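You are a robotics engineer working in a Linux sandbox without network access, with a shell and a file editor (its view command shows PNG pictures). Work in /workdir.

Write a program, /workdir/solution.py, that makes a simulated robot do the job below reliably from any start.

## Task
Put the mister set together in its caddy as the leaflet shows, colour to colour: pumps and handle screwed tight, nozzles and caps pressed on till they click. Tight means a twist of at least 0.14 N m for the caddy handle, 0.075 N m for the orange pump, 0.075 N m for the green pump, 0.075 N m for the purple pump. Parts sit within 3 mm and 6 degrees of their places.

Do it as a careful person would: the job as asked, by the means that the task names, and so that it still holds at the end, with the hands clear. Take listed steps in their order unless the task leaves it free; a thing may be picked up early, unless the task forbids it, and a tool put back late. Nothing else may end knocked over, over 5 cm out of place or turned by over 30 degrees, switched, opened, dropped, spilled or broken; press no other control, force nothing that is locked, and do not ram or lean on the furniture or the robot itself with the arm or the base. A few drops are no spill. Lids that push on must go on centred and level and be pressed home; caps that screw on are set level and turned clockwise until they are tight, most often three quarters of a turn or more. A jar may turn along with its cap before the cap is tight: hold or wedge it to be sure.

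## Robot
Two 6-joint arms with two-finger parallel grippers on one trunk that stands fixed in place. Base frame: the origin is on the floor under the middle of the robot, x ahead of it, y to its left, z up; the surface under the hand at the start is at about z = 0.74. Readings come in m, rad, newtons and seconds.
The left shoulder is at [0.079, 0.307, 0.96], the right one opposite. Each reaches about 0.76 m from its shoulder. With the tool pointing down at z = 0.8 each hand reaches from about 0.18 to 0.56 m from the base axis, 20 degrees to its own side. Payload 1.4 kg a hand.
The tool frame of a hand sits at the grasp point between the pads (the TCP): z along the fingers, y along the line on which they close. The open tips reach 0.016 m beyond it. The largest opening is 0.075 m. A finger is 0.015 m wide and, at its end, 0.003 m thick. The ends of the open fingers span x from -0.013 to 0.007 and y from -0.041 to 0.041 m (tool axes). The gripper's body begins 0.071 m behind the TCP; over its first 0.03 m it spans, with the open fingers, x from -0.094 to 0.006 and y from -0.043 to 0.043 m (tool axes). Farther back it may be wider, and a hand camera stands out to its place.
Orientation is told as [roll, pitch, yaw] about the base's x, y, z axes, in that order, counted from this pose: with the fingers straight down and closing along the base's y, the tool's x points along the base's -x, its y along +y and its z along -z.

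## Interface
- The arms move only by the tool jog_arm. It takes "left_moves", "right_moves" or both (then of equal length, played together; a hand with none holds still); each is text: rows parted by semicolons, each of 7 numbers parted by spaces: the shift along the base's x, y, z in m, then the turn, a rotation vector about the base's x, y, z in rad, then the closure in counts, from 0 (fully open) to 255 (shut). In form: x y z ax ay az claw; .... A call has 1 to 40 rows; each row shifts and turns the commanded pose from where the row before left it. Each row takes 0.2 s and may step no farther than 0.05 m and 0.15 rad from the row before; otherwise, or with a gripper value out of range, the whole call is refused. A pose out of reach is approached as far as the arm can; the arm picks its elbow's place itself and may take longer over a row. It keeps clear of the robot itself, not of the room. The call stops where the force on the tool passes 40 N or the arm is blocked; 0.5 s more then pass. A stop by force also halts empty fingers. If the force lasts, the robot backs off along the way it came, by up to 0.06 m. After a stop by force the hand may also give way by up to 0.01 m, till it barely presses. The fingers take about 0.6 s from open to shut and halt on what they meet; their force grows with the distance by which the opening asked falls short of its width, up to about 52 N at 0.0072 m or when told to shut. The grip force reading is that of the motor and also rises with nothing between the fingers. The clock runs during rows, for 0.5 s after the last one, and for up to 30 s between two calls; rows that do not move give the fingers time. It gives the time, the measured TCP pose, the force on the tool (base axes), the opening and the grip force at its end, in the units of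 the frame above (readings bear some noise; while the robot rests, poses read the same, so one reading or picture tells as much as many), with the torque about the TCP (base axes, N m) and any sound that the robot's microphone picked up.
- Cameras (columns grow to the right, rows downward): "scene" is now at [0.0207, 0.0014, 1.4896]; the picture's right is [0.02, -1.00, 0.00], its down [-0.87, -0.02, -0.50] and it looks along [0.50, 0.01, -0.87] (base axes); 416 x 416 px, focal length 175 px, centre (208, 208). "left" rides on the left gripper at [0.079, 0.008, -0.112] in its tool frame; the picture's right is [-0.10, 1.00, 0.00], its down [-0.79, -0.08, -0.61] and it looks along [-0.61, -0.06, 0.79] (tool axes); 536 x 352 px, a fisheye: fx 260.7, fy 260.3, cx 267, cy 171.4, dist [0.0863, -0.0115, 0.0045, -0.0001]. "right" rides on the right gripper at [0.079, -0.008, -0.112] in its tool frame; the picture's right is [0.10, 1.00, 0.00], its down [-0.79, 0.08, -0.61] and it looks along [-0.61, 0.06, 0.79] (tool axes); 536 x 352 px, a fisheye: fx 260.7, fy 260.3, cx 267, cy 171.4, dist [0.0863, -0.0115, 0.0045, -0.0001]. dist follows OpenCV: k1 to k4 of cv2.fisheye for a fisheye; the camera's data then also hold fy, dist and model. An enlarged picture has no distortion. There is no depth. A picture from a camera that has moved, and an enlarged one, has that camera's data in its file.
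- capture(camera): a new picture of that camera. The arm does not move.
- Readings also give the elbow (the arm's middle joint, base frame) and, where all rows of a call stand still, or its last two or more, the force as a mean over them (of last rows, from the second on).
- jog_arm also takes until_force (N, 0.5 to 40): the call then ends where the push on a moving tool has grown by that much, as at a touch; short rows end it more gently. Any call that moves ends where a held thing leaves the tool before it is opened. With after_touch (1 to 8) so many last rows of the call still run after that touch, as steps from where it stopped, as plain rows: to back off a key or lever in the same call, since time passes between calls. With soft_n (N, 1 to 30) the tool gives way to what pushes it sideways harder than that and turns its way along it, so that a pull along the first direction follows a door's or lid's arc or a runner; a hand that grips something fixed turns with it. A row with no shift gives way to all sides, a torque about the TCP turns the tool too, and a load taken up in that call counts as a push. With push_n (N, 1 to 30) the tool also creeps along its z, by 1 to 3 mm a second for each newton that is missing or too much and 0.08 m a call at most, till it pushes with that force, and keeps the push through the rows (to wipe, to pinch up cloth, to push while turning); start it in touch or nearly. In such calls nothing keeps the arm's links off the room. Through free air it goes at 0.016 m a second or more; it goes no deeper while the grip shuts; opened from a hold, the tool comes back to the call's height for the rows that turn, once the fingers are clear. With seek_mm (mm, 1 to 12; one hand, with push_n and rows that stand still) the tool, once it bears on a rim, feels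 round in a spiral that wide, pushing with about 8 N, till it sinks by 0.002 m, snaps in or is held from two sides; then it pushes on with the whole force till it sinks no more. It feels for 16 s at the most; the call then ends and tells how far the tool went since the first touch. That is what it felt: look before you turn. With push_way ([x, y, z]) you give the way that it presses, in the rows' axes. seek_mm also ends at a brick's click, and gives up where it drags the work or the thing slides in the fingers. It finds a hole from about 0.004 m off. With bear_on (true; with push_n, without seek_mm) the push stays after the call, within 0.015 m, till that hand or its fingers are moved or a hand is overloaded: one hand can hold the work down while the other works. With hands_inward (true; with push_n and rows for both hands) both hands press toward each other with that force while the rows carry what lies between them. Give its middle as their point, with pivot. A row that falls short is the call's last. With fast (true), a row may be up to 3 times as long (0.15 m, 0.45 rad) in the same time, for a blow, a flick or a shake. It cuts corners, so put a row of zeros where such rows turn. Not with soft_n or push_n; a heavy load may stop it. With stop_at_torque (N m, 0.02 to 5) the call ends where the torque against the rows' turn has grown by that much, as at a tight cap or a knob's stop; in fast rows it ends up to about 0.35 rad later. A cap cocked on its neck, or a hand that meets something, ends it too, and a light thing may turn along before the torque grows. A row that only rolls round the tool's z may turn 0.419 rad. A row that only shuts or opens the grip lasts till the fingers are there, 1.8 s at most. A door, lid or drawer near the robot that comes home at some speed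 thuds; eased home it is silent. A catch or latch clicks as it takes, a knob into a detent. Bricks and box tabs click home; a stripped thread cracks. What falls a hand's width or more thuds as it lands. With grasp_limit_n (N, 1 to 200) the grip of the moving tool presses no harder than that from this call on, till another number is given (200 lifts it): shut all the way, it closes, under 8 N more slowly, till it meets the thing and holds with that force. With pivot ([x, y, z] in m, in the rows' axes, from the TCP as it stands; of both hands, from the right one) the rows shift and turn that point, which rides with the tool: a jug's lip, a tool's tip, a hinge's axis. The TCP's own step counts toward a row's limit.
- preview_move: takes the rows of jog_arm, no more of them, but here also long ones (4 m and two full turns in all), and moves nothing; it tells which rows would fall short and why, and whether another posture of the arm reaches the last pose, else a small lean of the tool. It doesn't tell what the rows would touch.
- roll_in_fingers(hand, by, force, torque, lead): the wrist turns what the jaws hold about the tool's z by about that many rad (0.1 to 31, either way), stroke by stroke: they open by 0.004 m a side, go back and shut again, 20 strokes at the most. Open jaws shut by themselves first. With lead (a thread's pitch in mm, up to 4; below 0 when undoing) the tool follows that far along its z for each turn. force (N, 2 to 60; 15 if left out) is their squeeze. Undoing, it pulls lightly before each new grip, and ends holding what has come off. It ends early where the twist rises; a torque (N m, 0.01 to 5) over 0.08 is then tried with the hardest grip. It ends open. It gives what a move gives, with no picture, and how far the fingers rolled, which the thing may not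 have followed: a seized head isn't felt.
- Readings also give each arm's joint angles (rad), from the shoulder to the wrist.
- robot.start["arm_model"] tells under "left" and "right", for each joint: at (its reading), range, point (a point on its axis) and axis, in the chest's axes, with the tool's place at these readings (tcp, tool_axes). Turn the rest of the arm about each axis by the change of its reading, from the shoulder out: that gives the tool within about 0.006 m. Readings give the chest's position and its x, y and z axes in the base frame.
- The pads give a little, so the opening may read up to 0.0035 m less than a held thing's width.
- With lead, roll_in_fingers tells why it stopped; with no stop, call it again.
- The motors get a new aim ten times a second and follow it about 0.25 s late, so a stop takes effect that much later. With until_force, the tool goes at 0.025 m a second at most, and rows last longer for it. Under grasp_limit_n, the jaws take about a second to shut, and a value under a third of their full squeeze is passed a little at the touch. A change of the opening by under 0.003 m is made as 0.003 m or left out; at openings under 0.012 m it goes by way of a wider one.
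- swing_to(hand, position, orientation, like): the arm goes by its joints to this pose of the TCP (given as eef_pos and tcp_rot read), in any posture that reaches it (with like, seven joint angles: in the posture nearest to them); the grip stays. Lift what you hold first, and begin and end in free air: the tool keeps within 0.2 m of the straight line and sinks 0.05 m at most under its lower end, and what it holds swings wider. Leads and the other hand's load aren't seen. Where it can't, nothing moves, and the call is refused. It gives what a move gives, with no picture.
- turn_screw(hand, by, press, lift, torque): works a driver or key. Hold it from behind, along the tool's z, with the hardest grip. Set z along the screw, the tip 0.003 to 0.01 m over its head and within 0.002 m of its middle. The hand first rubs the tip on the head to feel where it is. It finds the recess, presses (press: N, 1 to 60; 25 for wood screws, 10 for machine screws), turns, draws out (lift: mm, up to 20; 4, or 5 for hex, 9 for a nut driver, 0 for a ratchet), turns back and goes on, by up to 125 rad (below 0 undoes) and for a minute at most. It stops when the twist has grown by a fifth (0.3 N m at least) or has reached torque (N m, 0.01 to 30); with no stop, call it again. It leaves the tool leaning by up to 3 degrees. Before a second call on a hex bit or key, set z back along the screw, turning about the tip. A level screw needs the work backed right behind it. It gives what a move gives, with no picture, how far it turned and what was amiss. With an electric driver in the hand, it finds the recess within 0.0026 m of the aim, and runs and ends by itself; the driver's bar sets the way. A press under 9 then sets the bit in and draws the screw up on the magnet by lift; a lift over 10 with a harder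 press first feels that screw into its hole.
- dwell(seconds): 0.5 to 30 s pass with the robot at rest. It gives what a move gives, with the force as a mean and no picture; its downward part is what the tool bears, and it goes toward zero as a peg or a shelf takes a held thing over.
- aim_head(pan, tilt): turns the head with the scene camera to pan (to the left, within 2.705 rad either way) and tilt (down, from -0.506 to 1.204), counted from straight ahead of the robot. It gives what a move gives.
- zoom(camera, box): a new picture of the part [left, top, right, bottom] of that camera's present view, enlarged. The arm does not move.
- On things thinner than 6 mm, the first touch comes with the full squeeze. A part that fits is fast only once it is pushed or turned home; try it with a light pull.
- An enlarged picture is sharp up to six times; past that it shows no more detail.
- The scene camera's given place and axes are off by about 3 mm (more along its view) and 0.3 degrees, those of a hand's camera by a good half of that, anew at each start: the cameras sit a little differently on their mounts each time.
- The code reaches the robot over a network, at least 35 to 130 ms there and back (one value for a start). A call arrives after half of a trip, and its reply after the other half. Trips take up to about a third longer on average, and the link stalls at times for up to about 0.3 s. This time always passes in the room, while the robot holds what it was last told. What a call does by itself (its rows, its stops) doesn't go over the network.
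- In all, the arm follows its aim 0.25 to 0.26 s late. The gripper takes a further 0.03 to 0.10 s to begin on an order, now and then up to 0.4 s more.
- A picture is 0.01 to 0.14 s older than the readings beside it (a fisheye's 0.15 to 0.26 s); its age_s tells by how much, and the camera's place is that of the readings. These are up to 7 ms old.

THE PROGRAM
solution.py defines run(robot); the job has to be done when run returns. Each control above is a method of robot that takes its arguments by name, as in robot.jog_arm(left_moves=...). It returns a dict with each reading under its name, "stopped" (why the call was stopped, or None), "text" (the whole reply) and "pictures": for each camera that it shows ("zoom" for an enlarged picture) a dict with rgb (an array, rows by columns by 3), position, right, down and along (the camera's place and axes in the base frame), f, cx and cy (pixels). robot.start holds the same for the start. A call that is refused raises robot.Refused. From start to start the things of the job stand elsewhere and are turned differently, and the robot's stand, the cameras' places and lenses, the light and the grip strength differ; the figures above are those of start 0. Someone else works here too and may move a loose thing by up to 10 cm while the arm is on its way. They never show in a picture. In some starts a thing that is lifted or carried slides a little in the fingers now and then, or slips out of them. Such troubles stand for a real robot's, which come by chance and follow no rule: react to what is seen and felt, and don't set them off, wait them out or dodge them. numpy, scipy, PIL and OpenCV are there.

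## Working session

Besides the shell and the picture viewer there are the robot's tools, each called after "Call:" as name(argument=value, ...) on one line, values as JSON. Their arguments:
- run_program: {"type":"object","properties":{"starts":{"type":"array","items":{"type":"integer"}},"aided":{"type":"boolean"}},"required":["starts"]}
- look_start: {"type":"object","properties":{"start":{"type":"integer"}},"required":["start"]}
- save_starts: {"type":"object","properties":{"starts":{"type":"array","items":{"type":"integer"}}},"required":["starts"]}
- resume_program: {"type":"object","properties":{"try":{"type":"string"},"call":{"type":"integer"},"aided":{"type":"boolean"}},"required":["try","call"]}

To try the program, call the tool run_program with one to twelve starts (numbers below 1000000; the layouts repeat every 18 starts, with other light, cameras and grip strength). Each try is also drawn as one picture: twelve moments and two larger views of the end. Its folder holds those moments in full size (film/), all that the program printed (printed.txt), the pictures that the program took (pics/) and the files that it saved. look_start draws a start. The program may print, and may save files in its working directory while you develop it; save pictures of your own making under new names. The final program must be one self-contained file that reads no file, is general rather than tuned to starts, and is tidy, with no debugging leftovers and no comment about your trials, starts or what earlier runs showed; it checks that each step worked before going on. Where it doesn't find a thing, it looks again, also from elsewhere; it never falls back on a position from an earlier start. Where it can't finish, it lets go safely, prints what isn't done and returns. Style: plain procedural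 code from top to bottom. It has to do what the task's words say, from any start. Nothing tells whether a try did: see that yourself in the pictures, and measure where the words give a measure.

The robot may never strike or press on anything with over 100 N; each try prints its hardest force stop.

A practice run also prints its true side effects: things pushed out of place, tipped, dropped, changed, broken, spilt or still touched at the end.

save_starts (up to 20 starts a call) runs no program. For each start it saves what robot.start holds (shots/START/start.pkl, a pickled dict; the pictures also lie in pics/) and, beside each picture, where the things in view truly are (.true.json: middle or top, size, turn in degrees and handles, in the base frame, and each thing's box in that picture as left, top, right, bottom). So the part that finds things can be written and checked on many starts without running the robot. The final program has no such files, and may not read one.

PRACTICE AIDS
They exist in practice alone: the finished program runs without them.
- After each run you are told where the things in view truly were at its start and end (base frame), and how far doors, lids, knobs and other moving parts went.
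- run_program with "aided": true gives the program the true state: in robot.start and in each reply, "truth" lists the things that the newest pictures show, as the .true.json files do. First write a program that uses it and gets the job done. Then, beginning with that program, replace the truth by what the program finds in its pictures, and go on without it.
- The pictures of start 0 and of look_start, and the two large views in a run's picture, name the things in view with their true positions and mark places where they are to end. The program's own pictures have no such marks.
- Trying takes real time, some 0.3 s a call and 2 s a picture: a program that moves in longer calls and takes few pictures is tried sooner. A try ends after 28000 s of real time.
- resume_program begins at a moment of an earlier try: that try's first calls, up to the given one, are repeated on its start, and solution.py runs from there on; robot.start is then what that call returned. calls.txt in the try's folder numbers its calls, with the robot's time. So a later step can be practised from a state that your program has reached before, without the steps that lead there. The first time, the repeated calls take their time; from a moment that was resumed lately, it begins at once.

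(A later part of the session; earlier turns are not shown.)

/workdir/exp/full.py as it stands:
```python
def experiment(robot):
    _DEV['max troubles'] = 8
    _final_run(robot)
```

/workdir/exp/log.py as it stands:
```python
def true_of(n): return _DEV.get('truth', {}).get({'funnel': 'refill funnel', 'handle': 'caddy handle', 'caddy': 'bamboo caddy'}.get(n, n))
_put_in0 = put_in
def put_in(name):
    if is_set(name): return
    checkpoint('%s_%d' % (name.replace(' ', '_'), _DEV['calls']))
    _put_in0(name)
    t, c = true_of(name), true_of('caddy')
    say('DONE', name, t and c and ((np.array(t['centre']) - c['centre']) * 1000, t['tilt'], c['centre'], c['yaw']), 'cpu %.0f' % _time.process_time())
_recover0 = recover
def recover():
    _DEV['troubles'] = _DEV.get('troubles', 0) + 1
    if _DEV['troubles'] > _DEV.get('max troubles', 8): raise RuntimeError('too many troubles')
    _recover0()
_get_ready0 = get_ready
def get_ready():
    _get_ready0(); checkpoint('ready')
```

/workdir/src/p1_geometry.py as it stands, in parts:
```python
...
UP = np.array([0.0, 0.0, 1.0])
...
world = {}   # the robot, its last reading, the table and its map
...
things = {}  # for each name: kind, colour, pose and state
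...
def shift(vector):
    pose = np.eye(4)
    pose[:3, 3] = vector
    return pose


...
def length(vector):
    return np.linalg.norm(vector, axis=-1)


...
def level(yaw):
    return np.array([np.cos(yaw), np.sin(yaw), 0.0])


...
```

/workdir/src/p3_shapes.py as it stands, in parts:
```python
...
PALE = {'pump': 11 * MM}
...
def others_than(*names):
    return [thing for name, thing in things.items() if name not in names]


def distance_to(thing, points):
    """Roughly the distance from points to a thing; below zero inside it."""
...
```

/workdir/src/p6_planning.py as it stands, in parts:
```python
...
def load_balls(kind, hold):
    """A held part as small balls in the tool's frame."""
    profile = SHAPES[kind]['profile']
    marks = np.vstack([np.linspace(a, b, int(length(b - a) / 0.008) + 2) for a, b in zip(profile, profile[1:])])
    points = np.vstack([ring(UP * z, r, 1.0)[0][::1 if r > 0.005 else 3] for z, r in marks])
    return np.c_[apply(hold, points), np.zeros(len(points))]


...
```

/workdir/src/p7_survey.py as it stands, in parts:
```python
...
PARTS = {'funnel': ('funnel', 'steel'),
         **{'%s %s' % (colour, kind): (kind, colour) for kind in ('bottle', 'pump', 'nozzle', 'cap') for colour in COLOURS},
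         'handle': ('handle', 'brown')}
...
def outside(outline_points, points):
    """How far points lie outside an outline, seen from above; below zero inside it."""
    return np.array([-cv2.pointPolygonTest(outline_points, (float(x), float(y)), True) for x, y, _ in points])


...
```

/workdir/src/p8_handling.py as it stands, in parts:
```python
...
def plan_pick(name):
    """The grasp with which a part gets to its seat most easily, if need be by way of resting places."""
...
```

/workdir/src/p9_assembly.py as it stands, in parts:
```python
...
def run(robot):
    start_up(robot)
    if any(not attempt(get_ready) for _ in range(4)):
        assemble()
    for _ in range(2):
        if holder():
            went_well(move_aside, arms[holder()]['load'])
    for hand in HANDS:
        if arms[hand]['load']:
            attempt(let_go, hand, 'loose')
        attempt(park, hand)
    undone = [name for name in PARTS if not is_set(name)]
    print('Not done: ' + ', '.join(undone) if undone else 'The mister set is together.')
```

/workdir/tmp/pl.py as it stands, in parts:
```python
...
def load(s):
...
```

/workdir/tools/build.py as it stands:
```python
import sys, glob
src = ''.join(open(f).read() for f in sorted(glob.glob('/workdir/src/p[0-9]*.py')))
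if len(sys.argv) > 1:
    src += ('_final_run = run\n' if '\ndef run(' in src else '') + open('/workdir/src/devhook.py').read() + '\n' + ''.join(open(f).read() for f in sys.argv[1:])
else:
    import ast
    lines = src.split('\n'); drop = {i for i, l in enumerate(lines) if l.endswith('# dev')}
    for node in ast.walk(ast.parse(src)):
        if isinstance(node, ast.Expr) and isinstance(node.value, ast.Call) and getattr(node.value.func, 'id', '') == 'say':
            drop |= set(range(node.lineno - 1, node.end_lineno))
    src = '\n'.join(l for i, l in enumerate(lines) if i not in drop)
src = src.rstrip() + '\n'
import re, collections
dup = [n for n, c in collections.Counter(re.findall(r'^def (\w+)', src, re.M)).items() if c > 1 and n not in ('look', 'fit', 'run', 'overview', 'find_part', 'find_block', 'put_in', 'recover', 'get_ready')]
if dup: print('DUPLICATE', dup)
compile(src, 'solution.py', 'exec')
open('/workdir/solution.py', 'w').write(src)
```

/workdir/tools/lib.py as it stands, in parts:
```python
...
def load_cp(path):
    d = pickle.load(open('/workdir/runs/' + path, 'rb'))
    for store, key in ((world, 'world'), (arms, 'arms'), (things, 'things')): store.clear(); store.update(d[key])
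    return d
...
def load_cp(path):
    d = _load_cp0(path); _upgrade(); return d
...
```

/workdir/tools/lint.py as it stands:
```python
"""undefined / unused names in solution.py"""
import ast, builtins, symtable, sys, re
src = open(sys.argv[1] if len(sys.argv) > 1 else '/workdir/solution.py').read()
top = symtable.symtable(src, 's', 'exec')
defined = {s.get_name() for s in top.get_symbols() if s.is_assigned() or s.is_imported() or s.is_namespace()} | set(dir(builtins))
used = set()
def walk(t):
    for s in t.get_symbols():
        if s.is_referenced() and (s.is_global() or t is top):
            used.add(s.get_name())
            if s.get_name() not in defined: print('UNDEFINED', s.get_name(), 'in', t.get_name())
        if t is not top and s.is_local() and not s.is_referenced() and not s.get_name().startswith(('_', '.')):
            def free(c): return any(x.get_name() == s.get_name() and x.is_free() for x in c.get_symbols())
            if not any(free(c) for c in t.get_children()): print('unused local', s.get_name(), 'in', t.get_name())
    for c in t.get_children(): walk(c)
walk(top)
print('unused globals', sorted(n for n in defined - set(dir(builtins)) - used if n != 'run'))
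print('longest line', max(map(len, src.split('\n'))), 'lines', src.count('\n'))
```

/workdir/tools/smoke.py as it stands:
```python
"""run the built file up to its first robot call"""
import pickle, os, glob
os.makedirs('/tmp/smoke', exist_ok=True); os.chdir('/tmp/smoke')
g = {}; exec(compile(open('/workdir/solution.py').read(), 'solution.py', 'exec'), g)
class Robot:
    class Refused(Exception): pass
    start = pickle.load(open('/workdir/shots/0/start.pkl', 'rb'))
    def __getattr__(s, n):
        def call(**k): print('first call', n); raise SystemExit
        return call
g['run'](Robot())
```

View /workdir/tmp/m.png

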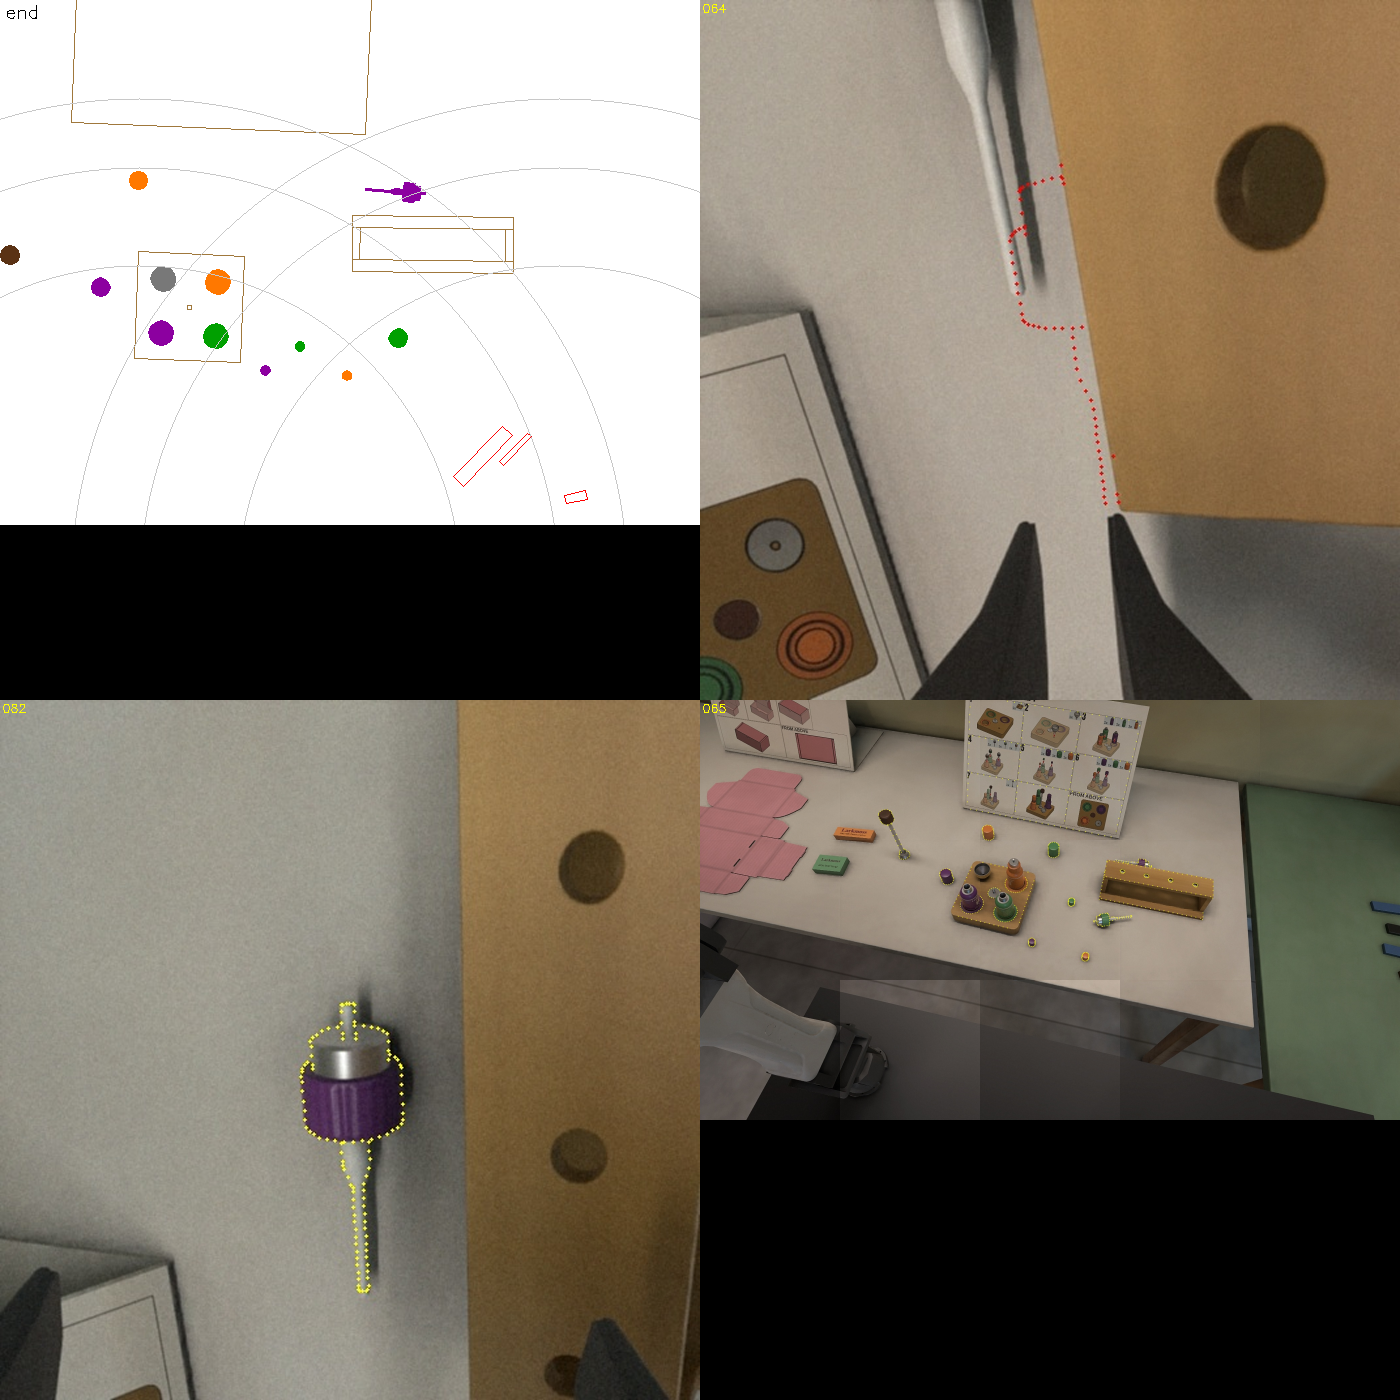

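```bash
cd /workdir && cat > tmp/mv.py <<'E'
import sys,re,os; sys.path.insert(0,'tools')
from lib import *
T={'funnel':'refill funnel','handle':'caddy handle','caddy':'bamboo caddy','rack':'pump holder'}
nr=0
for run in sorted(glob.glob('runs/04[345]*')+glob.glob('runs/05[02]*')):
    cps=sorted([f for f in glob.glob(run+'/cp_*.pkl') if re.search(r'_\d+.pkl$',f)],key=lambda f:int(re.search(r'_(\d+).pkl',f)[1]))
    if not cps: continue
    nr+=1
    first={}; taken=set(); seen=set()
    vs=sorted(glob.glob(run+'/v/*.pkl'))
    for f in vs:
        d=pickle.load(open(f,'rb'))
        for n in list(PARTS)+['rack','caddy']:
            if n in d['things'] and d['things'][n]['state']!='loose': taken.add(n)
            t=d['truth'].get(T.get(n,n))
            if t and n not in taken:
                c=np.array(t['centre']); first.setdefault(n,(c,t['yaw']))
                if length(c-first[n][0])>0.02:
                    print(run[5:],f[-7:-4],n,first[n][0],((c-first[n][0])*1000).round(),round(length(c-first[n][0])*1000),t['yaw']-first[n][1]); first[n]=(c,t['yaw'])
print(nr)
E
OMP_NUM_THREADS=1 timeout 550 python3 tmp/mv.py
```

```text
043_start62 130 handle [0.43 0.34 0.81] [-31.  77. -59.] 102 0.0
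043_start62 148 handle [0.4  0.42 0.75] [31. 12.  0.] 33 177.0
043_start63 104 purple nozzle [ 0.3  -0.07  0.75] [26. 65.  0.] 70 3.0
043_start68 046 green pump [ 0.4  -0.22  0.75] [-82. -26.   1.] 86 -90.0
043_start68 046 rack [ 0.5  -0.28  0.78] [-156.   90.   13.] 181 63.0
043_start68 047 green pump [ 0.32 -0.24  0.75] [-42. -53.  -2.] 68 212.0
043_start69 098 rack [ 0.48 -0.28  0.78] [-28. -18.   0.] 33 -16.0
044_start80 007 caddy [0.53 0.03 0.76] [-28. -12.   0.] 30 -1.0
044_start82 050 purple nozzle [ 0.29 -0.28  0.75] [-22.  55.   0.] 59 0.0
044_start87 050 purple nozzle [ 0.33 -0.36  0.75] [-64. -51.   0.] 82 -1.0
044_start89 058 green pump [ 0.61 -0.07  0.75] [  41. -102.   -1.] 110 10.0
045_start101 042 green pump [ 0.46 -0.04  0.75] [  7. -66.  -1.] 66 -79.0
045_start102 074 orange pump [ 0.45 -0.17  0.76] [-45.  23.   0.] 51 -8.0
045_start102 074 rack [ 0.56 -0.23  0.78] [-141.  112.   23.] 182 64.0
045_start102 083 green cap [ 0.49 -0.04  0.75] [12. 58.  0.] 59 -14.0
045_start102 083 rack [ 0.42 -0.12  0.8 ] [ 17.  69. -23.] 75 17.0
045_start102 084 orange pump [ 0.4  -0.14  0.76] [-13. -27.  -3.] 30 -121.0
045_start102 084 orange nozzle [ 0.39 -0.11  0.75] [ -9. -25.   0.] 27 -103.0
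045_start102 084 rack [ 0.44 -0.05  0.78] [-326. -507.  165.] 625 -75.0
045_start104 048 rack [ 0.5  -0.28  0.78] [-119.  -18.    4.] 120 60.0
045_start104 052 green pump [ 0.4  -0.22  0.75] [126.  47.  -1.] 134 75.0
045_start104 065 rack [ 0.38 -0.3   0.78] [ 8. 75. -4.] 76 -31.0
045_start90 061 orange pump [ 0.52 -0.45  0.75] [52. 31. -1.] 61 71.0
045_start91 048 purple pump [ 0.39 -0.36  0.76] [ 44. -52.  -2.] 68 -59.0
045_start94 069 green pump [ 0.35 -0.17  0.75] [ 68. -45.   0.] 82 109.0
045_start97 065 orange pump [ 0.64 -0.14  0.75] [  9. -76.   0.] 77 96.0
052_start173 064 purple pump [ 0.62 -0.01  0.75] [  5. -60.  -1.] 60 -76.0
50
```

```bash
cd /workdir
cat > tmp/mv2.py <<'E'
import sys,re,os,time; sys.path.insert(0,'tools')
from lib import *
rng=np.random.default_rng(1)
runs={}
for run in sorted(glob.glob('runs/050*')+glob.glob('runs/052*')):
    if 'is together' in open(run+'/printed.txt').read(): runs[int(run.split('start')[1])%18]=run
out=[]
for rep in range(3):
  for L,run in sorted(runs.items()):
    for name in list(PARTS)[1:]:
        cps=sorted(glob.glob(run+'/cp_%s_*.pkl'%name.replace(' ','_')),key=lambda f:int(re.search(r'_(\d+).pkl',f)[1]))
        if not cps: continue
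        load_cp(cps[0][5:])
        if name not in things or things[name]['state']!='loose': continue
        for k in range(50):
            pose=shift(level(rng.uniform(0,6.28))*rng.uniform(.055,.10))@things[name]['pose']
            pts=load_balls(things[name]['kind'],pose)
            if min((distance_to(o,pts[:,:3])-pts[:,3]).min() for o in others_than(name))>0.012 and outside(world['top'],pts[:,:3]).max()<-0.03 and min(distance_to(things['rack'],pts[:,:3]*[1,1,0]+UP*.745)-pts[:,3])>.012: break
        else: continue
        things[name]['pose']=pose; t=time.time()
        try: plan_pick(name); ok=True
        except Cramped as e: ok=False
        out.append((cps[0][5:],name,pose,ok))
        print(L,name,pose[:2,3].round(3),ok,'%.1f'%(time.time()-t),flush=True)
        pickle.dump(out,open('tmp/moved.pkl','wb'))
E
python3 tools/build.py exp/log.py exp/full.py && python3 tools/lint.py | grep -v "unused local"; OMP_NUM_THREADS=1 python3 tools/smoke.py | tail -5; cp -r src src_bak_053; (OMP_NUM_THREADS=1 nohup nice python3 tmp/mv2.py > tmp/mv2.txt 2>&1 &) ; sleep 20; cat tmp/mv2.txt
```

```text
unused globals ['restore']
longest line 235 lines 2570
first call jog_arm
0 orange bottle [0.44 0.13] True 0.5
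0 green bottle [0.51 0.33] True 0.3
0 purple bottle [0.46 0.34] True 0.3
0 orange pump [ 0.28 -0.17] True 0.2
0 green pump [ 0.41 -0.39] True 0.1
0 purple pump [ 0.6 -0.4] True 2.4
0 orange nozzle [ 0.33 -0.17] True 0.4
0 green nozzle [0.4  0.13] True 0.4
0 purple nozzle [ 0.47 -0.16] True 0.3
0 orange cap [0.3  0.07] True 0.5
0 green cap [0.43 0.21] True 0.3
0 purple cap [0.34 0.4 ] True 0.2
0 handle [0.34 0.33] True 0.3
1 orange bottle [0.44 0.19] True 0.3
1 green bottle [0.72 0.22] True 0.1
1 purple bottle [0.58 0.07] True 0.2
1 orange pump [ 0.41 -0.31] True 0.2
1 green pump [ 0.82 -0.37] True 1.8
1 purple pump [ 0.47 -0.36] True 0.1
1 orange nozzle [ 0.66 -0.42] True 0.1
1 green nozzle [ 0.5 -0.2] True 0.3
1 purple nozzle [ 0.39 -0.33] True 0.3
1 orange cap [0.52 0.23] True 0.2
1 green cap [0.39 0.36] True 0.2
1 purple cap [0.41 0.17] True 0.3
1 handle [0.48 0.36] True 0.3
2 orange bottle [0.31 0.53] True 0.2
2 green bottle [0.25 0.3 ] True 0.3
2 purple bottle [0.54 0.36] True 0.2
2 orange pump [0.34 0.07] True 1.3
2 green pump [ 0.49 -0.04] True 0.1
2 purple pump [0.59 0.08] True 0.1
2 orange nozzle [0.43 0.01] True 0.3
2 green nozzle [0.33 0.39] True 0.3
2 purple nozzle [0.6 0.3] True 0.2
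2 orange cap [0.33 0.36] True 0.3
2 green cap [0.44 0.43] True 0.2
2 purple cap [0.5 0.4] True 0.2
3 orange bottle [0.43 0.5 ] True 0.2
3 green bottle [0.4  0.42] True 0.3
3 purple bottle [0.3  0.29] True 0.3
3 orange pump [ 0.35 -0.18] True 1.2
3 green pump [ 0.66 -0.04] True 0.1
3 purple pump [ 0.38 -0.22] True 1.1
3 orange nozzle [ 0.69 -0.15] True 0.1
3 green nozzle [ 0.34 -0.  ] True 0.4
3 purple nozzle [ 0.34 -0.1 ] True 0.3
3 orange cap [0.41 0.27] True 0.3
3 green cap [0.68 0.33] True 0.1
```

Call:
run_program(starts=[176,177,180,181,182,183,184,185,186,187,188,189], aided=true)

```text
start 176: the program ran to its end; ended at 1688 s after 976 calls; force stops 0; side effects: none; picture: runs/053_start176/film.png
truly, at the start (base frame, m): bamboo caddy middle [0.47, 0.062, 0.76], turned -8.0 degrees; orange bottle middle [0.507, 0.195, 0.782], turned 8.0 degrees; green bottle middle [0.607, 0.23, 0.782], turned -35.0 degrees; purple bottle middle [0.453, 0.295, 0.782], turned -145.0 degrees; refill funnel middle [0.494, -0.305, 0.813], turned 176.0 degrees; caddy handle middle [0.535, 0.284, 0.812], turned 147.0 degrees; orange pump middle [0.341, -0.349, 0.753], turned 86.0 degrees; orange nozzle middle [0.608, -0.405, 0.747], turned -70.0 degrees; orange cap middle [0.295, 0.184, 0.754], turned -178.0 degrees; green pump middle [0.397, -0.218, 0.753], turned -72.0 degrees; green nozzle middle [0.286, -0.04, 0.747], turned 75.0 degrees; green cap middle [0.343, 0.091, 0.754], turned 108.0 degrees; purple pump middle [0.538, -0.173, 0.753], turned -122.0 degrees; purple nozzle middle [0.402, -0.442, 0.747], turned 94.0 degrees; purple cap middle [0.553, 0.342, 0.754], turned -136.0 degrees; pump holder middle [0.496, -0.279, 0.775], turned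 -94.0 degrees
truly, at the end (base frame, m): bamboo caddy middle [0.47, 0.063, 0.76], turned -8.0 degrees; orange bottle middle [0.426, 0.029, 0.791], turned -14.0 degrees; green bottle middle [0.436, 0.106, 0.791], turned -73.0 degrees; purple bottle middle [0.514, 0.097, 0.791], turned -156.0 degrees; refill funnel middle [0.504, 0.02, 0.77], turned -146.0 degrees; caddy handle middle [0.47, 0.063, 0.841], turned 116.0 degrees; orange pump middle [0.426, 0.029, 0.81], turned -123.0 degrees; orange nozzle middle [0.426, 0.029, 0.852], turned -34.0 degrees; orange cap middle [0.426, 0.029, 0.852], turned -168.0 degrees; green pump middle [0.436, 0.106, 0.81], turned -124.0 degrees; green nozzle middle [0.436, 0.106, 0.852], turned 111.0 degrees; green cap middle [0.436, 0.106, 0.852], turned 131.0 degrees; purple pump middle [0.514, 0.097, 0.81], turned -120.0 degrees; purple nozzle middle [0.514, 0.097, 0.852], turned 157.0 degrees; purple cap middle [0.514, 0.097, 0.852], turned -90.0 degrees; pink mailer right front ear middle [0.319, 0.685, 0.741], turned to -0.0 degrees (shut 90.0, open 0.0)
truly, parts that move: pink mailer right front ear turns from 90 (shut) to 0 (open) degrees: -0 at the start, -0 to -0 on the way, -0 at the end
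The mister set is together.

start 177: the program ran to its end; ended at 1787 s after 1019 calls; force stops 0; side effects: none; picture: runs/053_start177/film.png
truly, at the start (base frame, m): bamboo caddy middle [0.543, -0.009, 0.76], turned 15.0 degrees; orange bottle middle [0.341, 0.37, 0.782], turned -180.0 degrees; green bottle middle [0.621, 0.269, 0.782], turned -129.0 degrees; purple bottle middle [0.343, 0.266, 0.782], turned 3.0 degrees; refill funnel middle [0.482, -0.311, 0.813], turned 174.0 degrees; caddy handle middle [0.426, 0.344, 0.812], turned 177.0 degrees; orange nozzle middle [0.638, -0.179, 0.747], turned -40.0 degrees; orange cap middle [0.289, -0.071, 0.754], turned -70.0 degrees; green pump middle [0.333, -0.171, 0.753], turned 27.0 degrees; green nozzle middle [0.312, -0.132, 0.747], turned 4.0 degrees; green cap middle [0.339, -0.051, 0.754], turned -155.0 degrees; purple pump middle [0.562, -0.153, 0.753], turned 30.0 degrees; purple nozzle middle [0.329, -0.364, 0.747], turned -33.0 degrees; purple cap middle [0.415, 0.061, 0.754], turned 56.0 degrees; soap box middle [0.415, 0.485, 0.748], turned -84.0 degrees; pump holder middle [0.485, -0.285, 0.775], turned -96.0 degrees
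truly, at the end (base frame, m): bamboo caddy middle [0.544, -0.011, 0.76], turned 15.0 degrees; orange bottle middle [0.516, -0.059, 0.791], turned 112.0 degrees; green bottle middle [0.496, 0.017, 0.791], turned -149.0 degrees; purple bottle middle [0.57, 0.038, 0.791], turned 134.0 degrees; refill funnel middle [0.592, -0.037, 0.77], turned -165.0 degrees; caddy handle middle [0.544, -0.011, 0.841], turned 133.0 degrees; orange nozzle middle [0.516, -0.059, 0.852], turned 12.0 degrees; orange cap middle [0.516, -0.059, 0.852], turned -90.0 degrees; green pump middle [0.496, 0.017, 0.81], turned 163.0 degrees; green nozzle middle [0.496, 0.017, 0.852], turned 32.0 degrees; green cap middle [0.496, 0.017, 0.852], turned -139.0 degrees; purple pump middle [0.57, 0.038, 0.81], turned -167.0 degrees; purple nozzle middle [0.57, 0.038, 0.852], turned 66.0 degrees; purple cap middle [0.57, 0.038, 0.852], turned 65.0 degrees; pink mailer right front ear middle [0.319, 0.685, 0.741], turned to -0.0 degrees (shut 90.0, open 0.0); pink mailer right inner wall middle [0.405, 0.606, 0.741], turned to 0.0 degrees (shut 90.0, open 0.0)
truly, parts that move: pink mailer right front ear turns from 90 (shut) to 0 (open) degrees: -0 at the start, -0 to -0 on the way, -0 at the end; pink mailer right inner wall turns from 90 (shut) to 0 (open) degrees: 0 at the start, 0 to 0 on the way, 0 at the end
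The mister set is together.

start 180: the program ran to its end; ended at 1893 s after 1032 calls; force stops 0; side effects: none; picture: runs/053_start180/film.png
truly, at the start (base frame, m): bamboo caddy middle [0.485, -0.008, 0.76], turned -175.0 degrees; orange bottle middle [0.542, 0.135, 0.782], turned 167.0 degrees; green bottle middle [0.446, 0.251, 0.782], turned 158.0 degrees; purple bottle middle [0.431, 0.403, 0.782], turned -9.0 degrees; refill funnel middle [0.461, -0.332, 0.813], turned -158.0 degrees; caddy handle middle [0.313, 0.251, 0.812], turned -164.0 degrees; orange pump middle [0.52, -0.453, 0.753], turned -14.0 degrees; orange nozzle middle [0.391, -0.151, 0.747], turned -151.0 degrees; orange cap middle [0.365, 0.131, 0.754], turned -11.0 degrees; green pump middle [0.373, -0.296, 0.752], turned -130.0 degrees; green nozzle middle [0.346, 0.044, 0.747], turned 33.0 degrees; green cap middle [0.353, 0.189, 0.754], turned -174.0 degrees; purple pump middle [0.563, -0.38, 0.753], turned -179.0 degrees; purple nozzle middle [0.534, -0.159, 0.747], turned 21.0 degrees; purple cap middle [0.288, 0.333, 0.754], turned 92.0 degrees; soap box middle [0.415, 0.485, 0.748], turned -84.0 degrees
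truly, at the end (base frame, m): bamboo caddy middle [0.488, -0.009, 0.76], turned -174.0 degrees; orange bottle middle [0.523, 0.034, 0.791], turned 155.0 degrees; green bottle middle [0.531, -0.043, 0.791], turned 152.0 degrees; purple bottle middle [0.453, -0.052, 0.791], turned -55.0 degrees; refill funnel middle [0.445, 0.025, 0.77], turned -115.0 degrees; caddy handle middle [0.488, -0.009, 0.841], turned 161.0 degrees; orange pump middle [0.523, 0.034, 0.81], turned -131.0 degrees; orange nozzle middle [0.523, 0.034, 0.852], turned -122.0 degrees; orange cap middle [0.523, 0.034, 0.852], turned -5.0 degrees; green pump middle [0.531, -0.043, 0.81], turned 170.0 degrees; green nozzle middle [0.531, -0.043, 0.852], turned 15.0 degrees; green cap middle [0.531, -0.043, 0.852], turned -178.0 degrees; purple pump middle [0.453, -0.052, 0.81], turned -155.0 degrees; purple nozzle middle [0.453, -0.052, 0.853], turned 46.0 degrees; purple cap middle [0.453, -0.052, 0.852], turned 110.0 degrees; pink mailer right front ear middle [0.319, 0.685, 0.741], turned to -0.0 degrees (shut 90.0, open 0.0)
truly, parts that move: pink mailer right front ear turns from 90 (shut) to 0 (open) degrees: -0 at the start, -0 to -0 on the way, -0 at the end
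The mister set is together.

start 181: the program ran to its end; ended at 1897 s after 1064 calls; force stops 0; side effects: none; picture: runs/053_start181/film.png
truly, at the start (base frame, m): bamboo caddy middle [0.504, -0.034, 0.76], turned 28.0 degrees; orange bottle middle [0.417, 0.13, 0.782], turned -135.0 degrees; green bottle middle [0.659, 0.29, 0.782], turned -103.0 degrees; purple bottle middle [0.528, 0.127, 0.782], turned 159.0 degrees; refill funnel middle [0.605, -0.296, 0.813], turned 180.0 degrees; caddy handle middle [0.543, 0.338, 0.812], turned 155.0 degrees; orange pump middle [0.383, -0.207, 0.753], turned -95.0 degrees; orange cap middle [0.537, 0.282, 0.754], turned -68.0 degrees; green pump middle [0.725, -0.35, 0.752], turned 128.0 degrees; green nozzle middle [0.433, -0.201, 0.747], turned -93.0 degrees; green cap middle [0.437, 0.307, 0.754], turned -2.0 degrees; purple pump middle [0.388, -0.365, 0.755], turned 81.0 degrees; purple nozzle middle [0.389, -0.391, 0.747], turned 147.0 degrees; purple cap middle [0.416, 0.239, 0.754], turned 2.0 degrees; soap box middle [0.515, 0.485, 0.748], turned -84.0 degrees; pink mailer right inner wall middle [0.505, 0.606, 0.741], turned to 0.0 degrees (shut 90.0, open 0.0)
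truly, at the end (base frame, m): bamboo caddy middle [0.505, -0.032, 0.76], turned 29.0 degrees; orange bottle middle [0.489, -0.085, 0.791], turned -151.0 degrees; green bottle middle [0.451, -0.018, 0.791], turned -141.0 degrees; purple bottle middle [0.52, 0.021, 0.791], turned -43.0 degrees; refill funnel middle [0.558, -0.047, 0.77], turned -151.0 degrees; caddy handle middle [0.505, -0.032, 0.841], turned 116.0 degrees; orange pump middle [0.489, -0.085, 0.81], turned -158.0 degrees; orange cap middle [0.489, -0.085, 0.852], turned -170.0 degrees; green pump middle [0.451, -0.018, 0.81], turned 162.0 degrees; green nozzle middle [0.451, -0.018, 0.852], turned -67.0 degrees; green cap middle [0.451, -0.018, 0.852], turned -35.0 degrees; purple pump middle [0.52, 0.021, 0.81], turned 15.0 degrees; purple nozzle middle [0.52, 0.021, 0.852], turned -166.0 degrees; purple cap middle [0.52, 0.021, 0.852], turned -22.0 degrees
truly, parts that move: pink mailer right inner wall turns from 90 (shut) to 0 (open) degrees: 0 at the start, 0 to 0 on the way, 0 at the end
Trouble: the fingers have missed the purple pump
The mister set is together.

start 182: the program ran to its end; ended at 1920 s after 1070 calls; force stops 0; side effects: none; picture: runs/053_start182/film.png
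truly, at the start (base frame, m): bamboo caddy middle [0.412, 0.24, 0.76], turned -41.0 degrees; orange bottle middle [0.327, 0.467, 0.782], turned -143.0 degrees; green bottle middle [0.332, 0.36, 0.782], turned 36.0 degrees; purple bottle middle [0.532, 0.301, 0.782], turned -102.0 degrees; refill funnel middle [0.691, 0.051, 0.813], turned -147.0 degrees; caddy handle middle [0.091, 0.492, 0.812], turned -148.0 degrees; orange pump middle [0.467, 0.093, 0.753], turned -159.0 degrees; orange nozzle middle [0.503, -0.054, 0.747], turned -170.0 degrees; orange cap middle [0.247, 0.357, 0.754], turned -112.0 degrees; green pump middle [0.433, 0.022, 0.753], turned -105.0 degrees; green nozzle middle [0.302, 0.299, 0.747], turned 65.0 degrees; green cap middle [0.377, 0.44, 0.754], turned -42.0 degrees; purple pump middle [0.627, -0.007, 0.753], turned 34.0 degrees; purple nozzle middle [0.662, 0.251, 0.747], turned -109.0 degrees; purple cap middle [0.43, 0.395, 0.754], turned 92.0 degrees; mister leaflet middle [0.552, 0.514, 0.873], turned -39.0 degrees
truly, at the end (base frame, m): bamboo caddy middle [0.412, 0.24, 0.76], turned -41.0 degrees; orange bottle middle [0.356, 0.237, 0.791], turned -179.0 degrees; green bottle middle [0.408, 0.296, 0.791], turned 37.0 degrees; purple bottle middle [0.466, 0.244, 0.791], turned 51.0 degrees; refill funnel middle [0.415, 0.186, 0.77], turned -137.0 degrees; caddy handle middle [0.412, 0.24, 0.841], turned 139.0 degrees; orange pump middle [0.356, 0.237, 0.81], turned 169.0 degrees; orange nozzle middle [0.356, 0.237, 0.853], turned -151.0 degrees; orange cap middle [0.356, 0.237, 0.852], turned 166.0 degrees; green pump middle [0.408, 0.296, 0.81], turned 135.0 degrees; green nozzle middle [0.408, 0.296, 0.852], turned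 48.0 degrees; green cap middle [0.408, 0.296, 0.852], turned -70.0 degrees; purple pump middle [0.466, 0.244, 0.81], turned -63.0 degrees; purple nozzle middle [0.466, 0.244, 0.852], turned -94.0 degrees; purple cap middle [0.466, 0.244, 0.852], turned 64.0 degrees; soap box middle [0.021, 0.566, 0.748], turned -39.0 degrees
The mister set is together.

start 183: the program ran to its end; ended at 1736 s after 1007 calls; force stops 0; side effects: none; picture: runs/053_start183/film.png
truly, at the start (base frame, m): bamboo caddy middle [0.487, 0.127, 0.76], turned 5.0 degrees; orange bottle middle [0.364, 0.498, 0.782], turned 76.0 degrees; green bottle middle [0.328, 0.414, 0.782], turned -35.0 degrees; purple bottle middle [0.349, 0.238, 0.782], turned -6.0 degrees; refill funnel middle [0.516, -0.18, 0.813], turned -178.0 degrees; caddy handle middle [0.44, 0.383, 0.812], turned -163.0 degrees; orange pump middle [0.395, -0.269, 0.753], turned 145.0 degrees; orange nozzle middle [0.636, -0.159, 0.747], turned 1.0 degrees; orange cap middle [0.386, 0.326, 0.754], turned -66.0 degrees; green pump middle [0.591, -0.096, 0.752], turned -112.0 degrees; green nozzle middle [0.433, -0.026, 0.747], turned -72.0 degrees; green cap middle [0.601, 0.278, 0.754], turned 10.0 degrees; purple pump middle [0.467, -0.205, 0.761], turned 74.0 degrees; purple nozzle middle [0.367, -0.157, 0.747], turned -180.0 degrees; purple cap middle [0.338, 0.1, 0.754], turned 32.0 degrees; soap box middle [0.415, 0.635, 0.748], turned -84.0 degrees
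truly, at the end (base frame, m): bamboo caddy middle [0.487, 0.127, 0.76], turned 5.0 degrees; orange bottle middle [0.451, 0.086, 0.791], turned 28.0 degrees; green bottle middle [0.445, 0.163, 0.791], turned -57.0 degrees; purple bottle middle [0.523, 0.168, 0.791], turned -3.0 degrees; refill funnel middle [0.529, 0.092, 0.77], turned -152.0 degrees; caddy handle middle [0.487, 0.127, 0.841], turned 166.0 degrees; orange pump middle [0.451, 0.086, 0.81], turned -117.0 degrees; orange nozzle middle [0.451, 0.086, 0.852], turned -20.0 degrees; orange cap middle [0.451, 0.086, 0.852], turned -55.0 degrees; green pump middle [0.445, 0.163, 0.81], turned 57.0 degrees; green nozzle middle [0.445, 0.163, 0.852], turned -65.0 degrees; green cap middle [0.445, 0.163, 0.852], turned -10.0 degrees; purple pump middle [0.523, 0.168, 0.81], turned -166.0 degrees; purple nozzle middle [0.523, 0.168, 0.852], turned -138.0 degrees; purple cap middle [0.523, 0.168, 0.852], turned 55.0 degrees
The mister set is together.

start 184: the program ran to its end; ended at 2019 s after 1158 calls; force stops 0; side effects: none; picture: runs/053_start184/film.png
truly, at the start (base frame, m): bamboo caddy middle [0.526, -0.06, 0.76], turned -67.0 degrees; orange bottle middle [0.601, 0.308, 0.782], turned 155.0 degrees; green bottle middle [0.419, 0.15, 0.782], turned 103.0 degrees; purple bottle middle [0.604, 0.089, 0.782], turned 152.0 degrees; refill funnel middle [0.57, -0.323, 0.813], turned -165.0 degrees; caddy handle middle [0.459, 0.253, 0.812], turned -148.0 degrees; orange pump middle [0.43, -0.285, 0.753], turned 147.0 degrees; orange nozzle middle [0.369, -0.436, 0.747], turned 69.0 degrees; orange cap middle [0.346, 0.129, 0.754], turned -169.0 degrees; green pump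 middle [0.352, -0.174, 0.753], turned 15.0 degrees; green nozzle middle [0.518, -0.445, 0.747], turned -46.0 degrees; green cap middle [0.528, 0.276, 0.754], turned 6.0 degrees; purple pump middle [0.363, -0.342, 0.753], turned 161.0 degrees; purple nozzle middle [0.405, -0.3, 0.747], turned -111.0 degrees; purple cap middle [0.485, 0.161, 0.754], turned -92.0 degrees; soap box middle [0.465, 0.435, 0.748], turned -84.0 degrees
truly, at the end (base frame, m): bamboo caddy middle [0.527, -0.061, 0.76], turned -65.0 degrees; orange bottle middle [0.476, -0.042, 0.791], turned 127.0 degrees; green bottle middle [0.546, -0.008, 0.791], turned 56.0 degrees; purple bottle middle [0.579, -0.079, 0.791], turned 174.0 degrees; refill funnel middle [0.509, -0.113, 0.77], turned -140.0 degrees; caddy handle middle [0.527, -0.061, 0.841], turned 175.0 degrees; orange pump middle [0.476, -0.042, 0.81], turned 169.0 degrees; orange nozzle middle [0.476, -0.042, 0.852], turned 132.0 degrees; orange cap middle [0.476, -0.042, 0.852], turned 170.0 degrees; green pump middle [0.546, -0.008, 0.81], turned 130.0 degrees; green nozzle middle [0.546, -0.008, 0.853], turned -2.0 degrees; green cap middle [0.546, -0.008, 0.853], turned 51.0 degrees; purple pump middle [0.579, -0.079, 0.81], turned -163.0 degrees; purple nozzle middle [0.579, -0.079, 0.852], turned -85.0 degrees; purple cap middle [0.579, -0.079, 0.852], turned -126.0 degrees; pink mailer right front ear middle [0.369, 0.635, 0.741], turned to -0.0 degrees (shut 90.0, open 0.0)
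truly, parts that move: pink mailer right front ear turns from 90 (shut) to 0 (open) degrees: -0 at the start, -0 to -0 on the way, -0 at the end
Trouble: no clear way for the left arm
The mister set is together.

start 185: the program ran to its end; ended at 1765 s after 1005 calls; force stops 0; side effects: none; picture: runs/053_start185/film.png
truly, at the start (base frame, m): bamboo caddy middle [0.507, -0.102, 0.76], turned 144.0 degrees; orange bottle middle [0.423, 0.172, 0.782], turned -7.0 degrees; green bottle middle [0.463, 0.058, 0.782], turned -101.0 degrees; purple bottle middle [0.525, 0.073, 0.782], turned 77.0 degrees; refill funnel middle [0.571, -0.382, 0.813], turned 164.0 degrees; caddy handle middle [0.511, 0.208, 0.812], turned 151.0 degrees; orange pump middle [0.698, -0.148, 0.753], turned -151.0 degrees; orange nozzle middle [0.422, -0.26, 0.747], turned 125.0 degrees; green pump middle [0.371, -0.27, 0.753], turned -162.0 degrees; green nozzle middle [0.719, -0.462, 0.747], turned 96.0 degrees; purple pump middle [0.365, -0.323, 0.753], turned 138.0 degrees; purple nozzle middle [0.716, -0.245, 0.747], turned -81.0 degrees; purple cap middle [0.617, 0.196, 0.754], turned -140.0 degrees; soap box middle [0.515, 0.385, 0.748], turned -84.0 degrees; pink mailer right front ear middle [0.419, 0.585, 0.741], turned to -0.0 degrees (shut 90.0, open 0.0); pink mailer right inner wall middle [0.505, 0.506, 0.741], turned to 0.0 degrees (shut 90.0, open 0.0)
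truly, at the end (base frame, m): bamboo caddy middle [0.508, -0.101, 0.76], turned 145.0 degrees; orange bottle middle [0.562, -0.09, 0.791], turned -15.0 degrees; green bottle middle [0.518, -0.154, 0.791], turned -113.0 degrees; purple bottle middle [0.454, -0.111, 0.791], turned 70.0 degrees; refill funnel middle [0.498, -0.046, 0.77], turned -161.0 degrees; caddy handle middle [0.508, -0.101, 0.841], turned 119.0 degrees; orange pump middle [0.562, -0.09, 0.81], turned -105.0 degrees; orange nozzle middle [0.562, -0.09, 0.853], turned 139.0 degrees; orange cap middle [0.562, -0.09, 0.852], turned -111.0 degrees; green pump middle [0.518, -0.154, 0.81], turned -162.0 degrees; green nozzle middle [0.518, -0.154, 0.852], turned 96.0 degrees; green cap middle [0.518, -0.154, 0.852], turned 141.0 degrees; purple pump middle [0.454, -0.111, 0.81], turned -128.0 degrees; purple nozzle middle [0.454, -0.111, 0.852], turned -39.0 degrees; purple cap middle [0.454, -0.111, 0.852], turned -127.0 degrees; pink mailer right front ear middle [0.419, 0.585, 0.741], turned to -0.0 degrees (shut 90.0, open 0.0)
truly, parts that move: pink mailer right front ear turns from 90 (shut) to 0 (open) degrees: -0 at the start, -0 to -0 on the way, -0 at the end; pink mailer right inner wall turns from 90 (shut) to 0 (open) degrees: 0 at the start, 0 to 0 on the way, 0 at the end
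The mister set is together.

start 186: the program ran to its end; ended at 1694 s after 1011 calls; force stops 0; side effects: none; picture: runs/053_start186/film.png
truly, at the start (base frame, m): bamboo caddy middle [0.497, -0.07, 0.76], turned -87.0 degrees; orange bottle middle [0.638, 0.021, 0.782], turned -166.0 degrees; green bottle middle [0.535, 0.078, 0.782], turned 159.0 degrees; purple bottle middle [0.65, 0.264, 0.782], turned -139.0 degrees; refill funnel middle [0.603, -0.309, 0.813], turned 176.0 degrees; caddy handle middle [0.561, 0.307, 0.812], turned 169.0 degrees; orange pump middle [0.451, -0.255, 0.753], turned 67.0 degrees; orange nozzle middle [0.38, -0.33, 0.747], turned 32.0 degrees; orange cap middle [0.358, 0.2, 0.754], turned 65.0 degrees; green pump middle [0.484, -0.407, 0.753], turned 20.0 degrees; green nozzle middle [0.37, -0.075, 0.747], turned -168.0 degrees; green cap middle [0.377, 0.131, 0.754], turned -118.0 degrees; purple pump middle [0.401, -0.203, 0.753], turned -47.0 degrees; purple nozzle middle [0.465, -0.437, 0.747], turned -18.0 degrees; purple cap middle [0.377, 0.072, 0.754], turned -50.0 degrees; soap box middle [0.465, 0.435, 0.748], turned -84.0 degrees
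truly, at the end (base frame, m): bamboo caddy middle [0.498, -0.068, 0.76], turned -84.0 degrees; orange bottle middle [0.456, -0.033, 0.791], turned -175.0 degrees; green bottle middle [0.533, -0.025, 0.791], turned -84.0 degrees; purple bottle middle [0.541, -0.102, 0.791], turned 163.0 degrees; refill funnel middle [0.464, -0.11, 0.77], turned -157.0 degrees; caddy handle middle [0.498, -0.068, 0.841], turned 106.0 degrees; orange pump middle [0.456, -0.033, 0.81], turned -131.0 degrees; orange nozzle middle [0.456, -0.033, 0.852], turned 68.0 degrees; orange cap middle [0.456, -0.033, 0.852], turned 51.0 degrees; green pump middle [0.533, -0.025, 0.81], turned -53.0 degrees; green nozzle middle [0.533, -0.025, 0.852], turned -176.0 degrees; green cap middle [0.533, -0.025, 0.852], turned -143.0 degrees; purple pump middle [0.541, -0.102, 0.81], turned -144.0 degrees; purple cap middle [0.541, -0.102, 0.852], turned -75.0 degrees; pink mailer right front ear middle [0.369, 0.635, 0.741], turned to -0.0 degrees (shut 90.0, open 0.0)
truly, parts that move: pink mailer right front ear turns from 90 (shut) to 0 (open) degrees: -0 at the start, -0 to -0 on the way, -0 at the end
The mister set is together.

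start 187: the program ran to its end; ended at 1945 s after 1132 calls; force stops 0; side effects: none; picture: runs/053_start187/film.png
truly, at the start (base frame, m): bamboo caddy middle [0.538, 0.056, 0.76], turned 10.0 degrees; orange bottle middle [0.369, 0.199, 0.782], turned 41.0 degrees; green bottle middle [0.357, 0.322, 0.782], turned -158.0 degrees; purple bottle middle [0.565, 0.208, 0.782], turned -130.0 degrees; refill funnel middle [0.551, -0.204, 0.813], turned 180.0 degrees; caddy handle middle [0.575, 0.426, 0.812], turned 175.0 degrees; orange pump middle [0.644, -0.141, 0.753], turned -58.0 degrees; orange nozzle middle [0.429, -0.284, 0.747], turned 121.0 degrees; orange cap middle [0.475, 0.487, 0.754], turned -143.0 degrees; green pump middle [0.44, -0.242, 0.752], turned -39.0 degrees; green nozzle middle [0.461, -0.159, 0.747], turned -68.0 degrees; green cap middle [0.383, 0.043, 0.754], turned -8.0 degrees; purple pump middle [0.383, -0.224, 0.753], turned 89.0 degrees; purple nozzle middle [0.38, -0.096, 0.747], turned 100.0 degrees; purple cap middle [0.553, 0.369, 0.754], turned -132.0 degrees; soap box middle [0.465, 0.585, 0.748], turned -84.0 degrees
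truly, at the end (base frame, m): bamboo caddy middle [0.54, 0.062, 0.76], turned 14.0 degrees; orange bottle middle [0.511, 0.015, 0.791], turned 48.0 degrees; green bottle middle [0.493, 0.091, 0.791], turned -163.0 degrees; purple bottle middle [0.568, 0.11, 0.791], turned -122.0 degrees; refill funnel middle [0.587, 0.035, 0.77], turned -157.0 degrees; caddy handle middle [0.54, 0.062, 0.841], turned 153.0 degrees; orange pump middle [0.511, 0.015, 0.81], turned -117.0 degrees; orange cap middle [0.511, 0.015, 0.852], turned 160.0 degrees; green pump middle [0.493, 0.091, 0.81], turned -150.0 degrees; green nozzle middle [0.493, 0.091, 0.852], turned -40.0 degrees; green cap middle [0.493, 0.091, 0.852], turned 14.0 degrees; purple pump middle [0.568, 0.11, 0.81], turned -144.0 degrees; purple nozzle middle [0.568, 0.11, 0.854], turned 132.0 degrees; purple cap middle [0.568, 0.11, 0.852], turned -166.0 degrees
Trouble: the seat of the purple nozzle does not show
Trouble: the left arm stopped: stopped in row 16 (left hand): the held thing left the tool; the commanded pose is now the measured one
The mister set is together.

start 188: the program ran to its end; ended at 1845 s after 1076 calls; force stops 0; side effects: none; picture: runs/053_start188/film.png
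truly, at the start (base frame, m): bamboo caddy middle [0.525, 0.025, 0.76], turned -90.0 degrees; orange bottle middle [0.492, 0.398, 0.782], turned -18.0 degrees; green bottle middle [0.497, 0.251, 0.782], turned 122.0 degrees; purple bottle middle [0.385, 0.134, 0.782], turned 77.0 degrees; refill funnel middle [0.645, -0.251, 0.813], turned -172.0 degrees; caddy handle middle [0.431, 0.342, 0.812], turned -158.0 degrees; orange pump middle [0.442, -0.11, 0.753], turned -124.0 degrees; orange nozzle middle [0.402, -0.004, 0.747], turned -23.0 degrees; orange cap middle [0.368, 0.25, 0.754], turned -169.0 degrees; green pump middle [0.648, -0.014, 0.753], turned -147.0 degrees; green nozzle middle [0.406, -0.124, 0.747], turned 127.0 degrees; green cap middle [0.456, 0.174, 0.754], turned 70.0 degrees; purple pump middle [0.577, -0.133, 0.753], turned 77.0 degrees; purple nozzle middle [0.366, 0.021, 0.747], turned -107.0 degrees; purple cap middle [0.377, 0.321, 0.754], turned -8.0 degrees; pump holder middle [0.641, -0.225, 0.775], turned -82.0 degrees
truly, at the end (base frame, m): bamboo caddy middle [0.527, 0.028, 0.76], turned -87.0 degrees; orange bottle middle [0.486, 0.065, 0.791], turned -6.0 degrees; green bottle middle [0.563, 0.069, 0.791], turned 117.0 degrees; purple bottle middle [0.567, -0.009, 0.791], turned 157.0 degrees; refill funnel middle [0.49, -0.012, 0.77], turned -139.0 degrees; caddy handle middle [0.527, 0.028, 0.841], turned -179.0 degrees; orange pump middle [0.486, 0.065, 0.81], turned -111.0 degrees; orange nozzle middle [0.486, 0.065, 0.852], turned -7.0 degrees; orange cap middle [0.486, 0.065, 0.852], turned 170.0 degrees; green pump middle [0.563, 0.069, 0.81], turned 130.0 degrees; green nozzle middle [0.563, 0.069, 0.852], turned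 154.0 degrees; green cap middle [0.563, 0.069, 0.852], turned 74.0 degrees; purple pump middle [0.567, -0.009, 0.81], turned -87.0 degrees; purple nozzle middle [0.567, -0.009, 0.853], turned -88.0 degrees; purple cap middle [0.567, -0.009, 0.852], turned -66.0 degrees
Trouble: no clear way for the left arm
The mister set is together.

start 189: the program ran to its end; ended at 1673 s after 967 calls; force stops 0; side effects: none; picture: runs/053_start189/film.png
truly, at the start (base frame, m): bamboo caddy middle [0.478, 0.082, 0.76], turned -100.0 degrees; orange bottle middle [0.442, 0.268, 0.782], turned 140.0 degrees; green bottle middle [0.307, 0.146, 0.782], turned -69.0 degrees; purple bottle middle [0.291, 0.266, 0.782], turned 150.0 degrees; refill funnel middle [0.459, -0.25, 0.813], turned 173.0 degrees; caddy handle middle [0.256, 0.407, 0.812], turned -143.0 degrees; orange pump middle [0.265, -0.321, 0.753], turned -112.0 degrees; orange nozzle middle [0.267, -0.151, 0.747], turned -79.0 degrees; orange cap middle [0.646, 0.238, 0.754], turned -176.0 degrees; green pump middle [0.421, -0.342, 0.753], turned 107.0 degrees; green nozzle middle [0.356, -0.226, 0.747], turned 130.0 degrees; green cap middle [0.358, -0.1, 0.754], turned -3.0 degrees; purple pump middle [0.338, -0.236, 0.753], turned -81.0 degrees; purple nozzle middle [0.3, -0.072, 0.747], turned -33.0 degrees; purple cap middle [0.334, 0.384, 0.754], turned 39.0 degrees; soap box middle [0.365, 0.535, 0.748], turned -84.0 degrees
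truly, at the end (base frame, m): bamboo caddy middle [0.479, 0.083, 0.76], turned -99.0 degrees; orange bottle middle [0.447, 0.128, 0.791], turned 122.0 degrees; green bottle middle [0.525, 0.115, 0.791], turned -53.0 degrees; purple bottle middle [0.511, 0.038, 0.791], turned 70.0 degrees; refill funnel middle [0.434, 0.051, 0.77], turned -148.0 degrees; caddy handle middle [0.479, 0.083, 0.841], turned -170.0 degrees; orange pump middle [0.447, 0.128, 0.81], turned -136.0 degrees; orange nozzle middle [0.447, 0.128, 0.852], turned -36.0 degrees; orange cap middle [0.447, 0.128, 0.852], turned 168.0 degrees; green pump middle [0.525, 0.115, 0.81], turned -132.0 degrees; green nozzle middle [0.525, 0.115, 0.853], turned 168.0 degrees; green cap middle [0.525, 0.115, 0.852], turned 18.0 degrees; purple pump middle [0.511, 0.038, 0.81], turned -125.0 degrees; purple nozzle middle [0.511, 0.038, 0.852], turned 3.0 degrees; purple cap middle [0.511, 0.038, 0.852], turned -49.0 degrees; pink mailer right front ear middle [0.269, 0.735, 0.741], turned to -0.0 degrees (shut 90.0, open 0.0)
truly, parts that move: pink mailer right front ear turns from 90 (shut) to 0 (open) degrees: -0 at the start, -0 to -0 on the way, -0 at the end
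The mister set is together.
```

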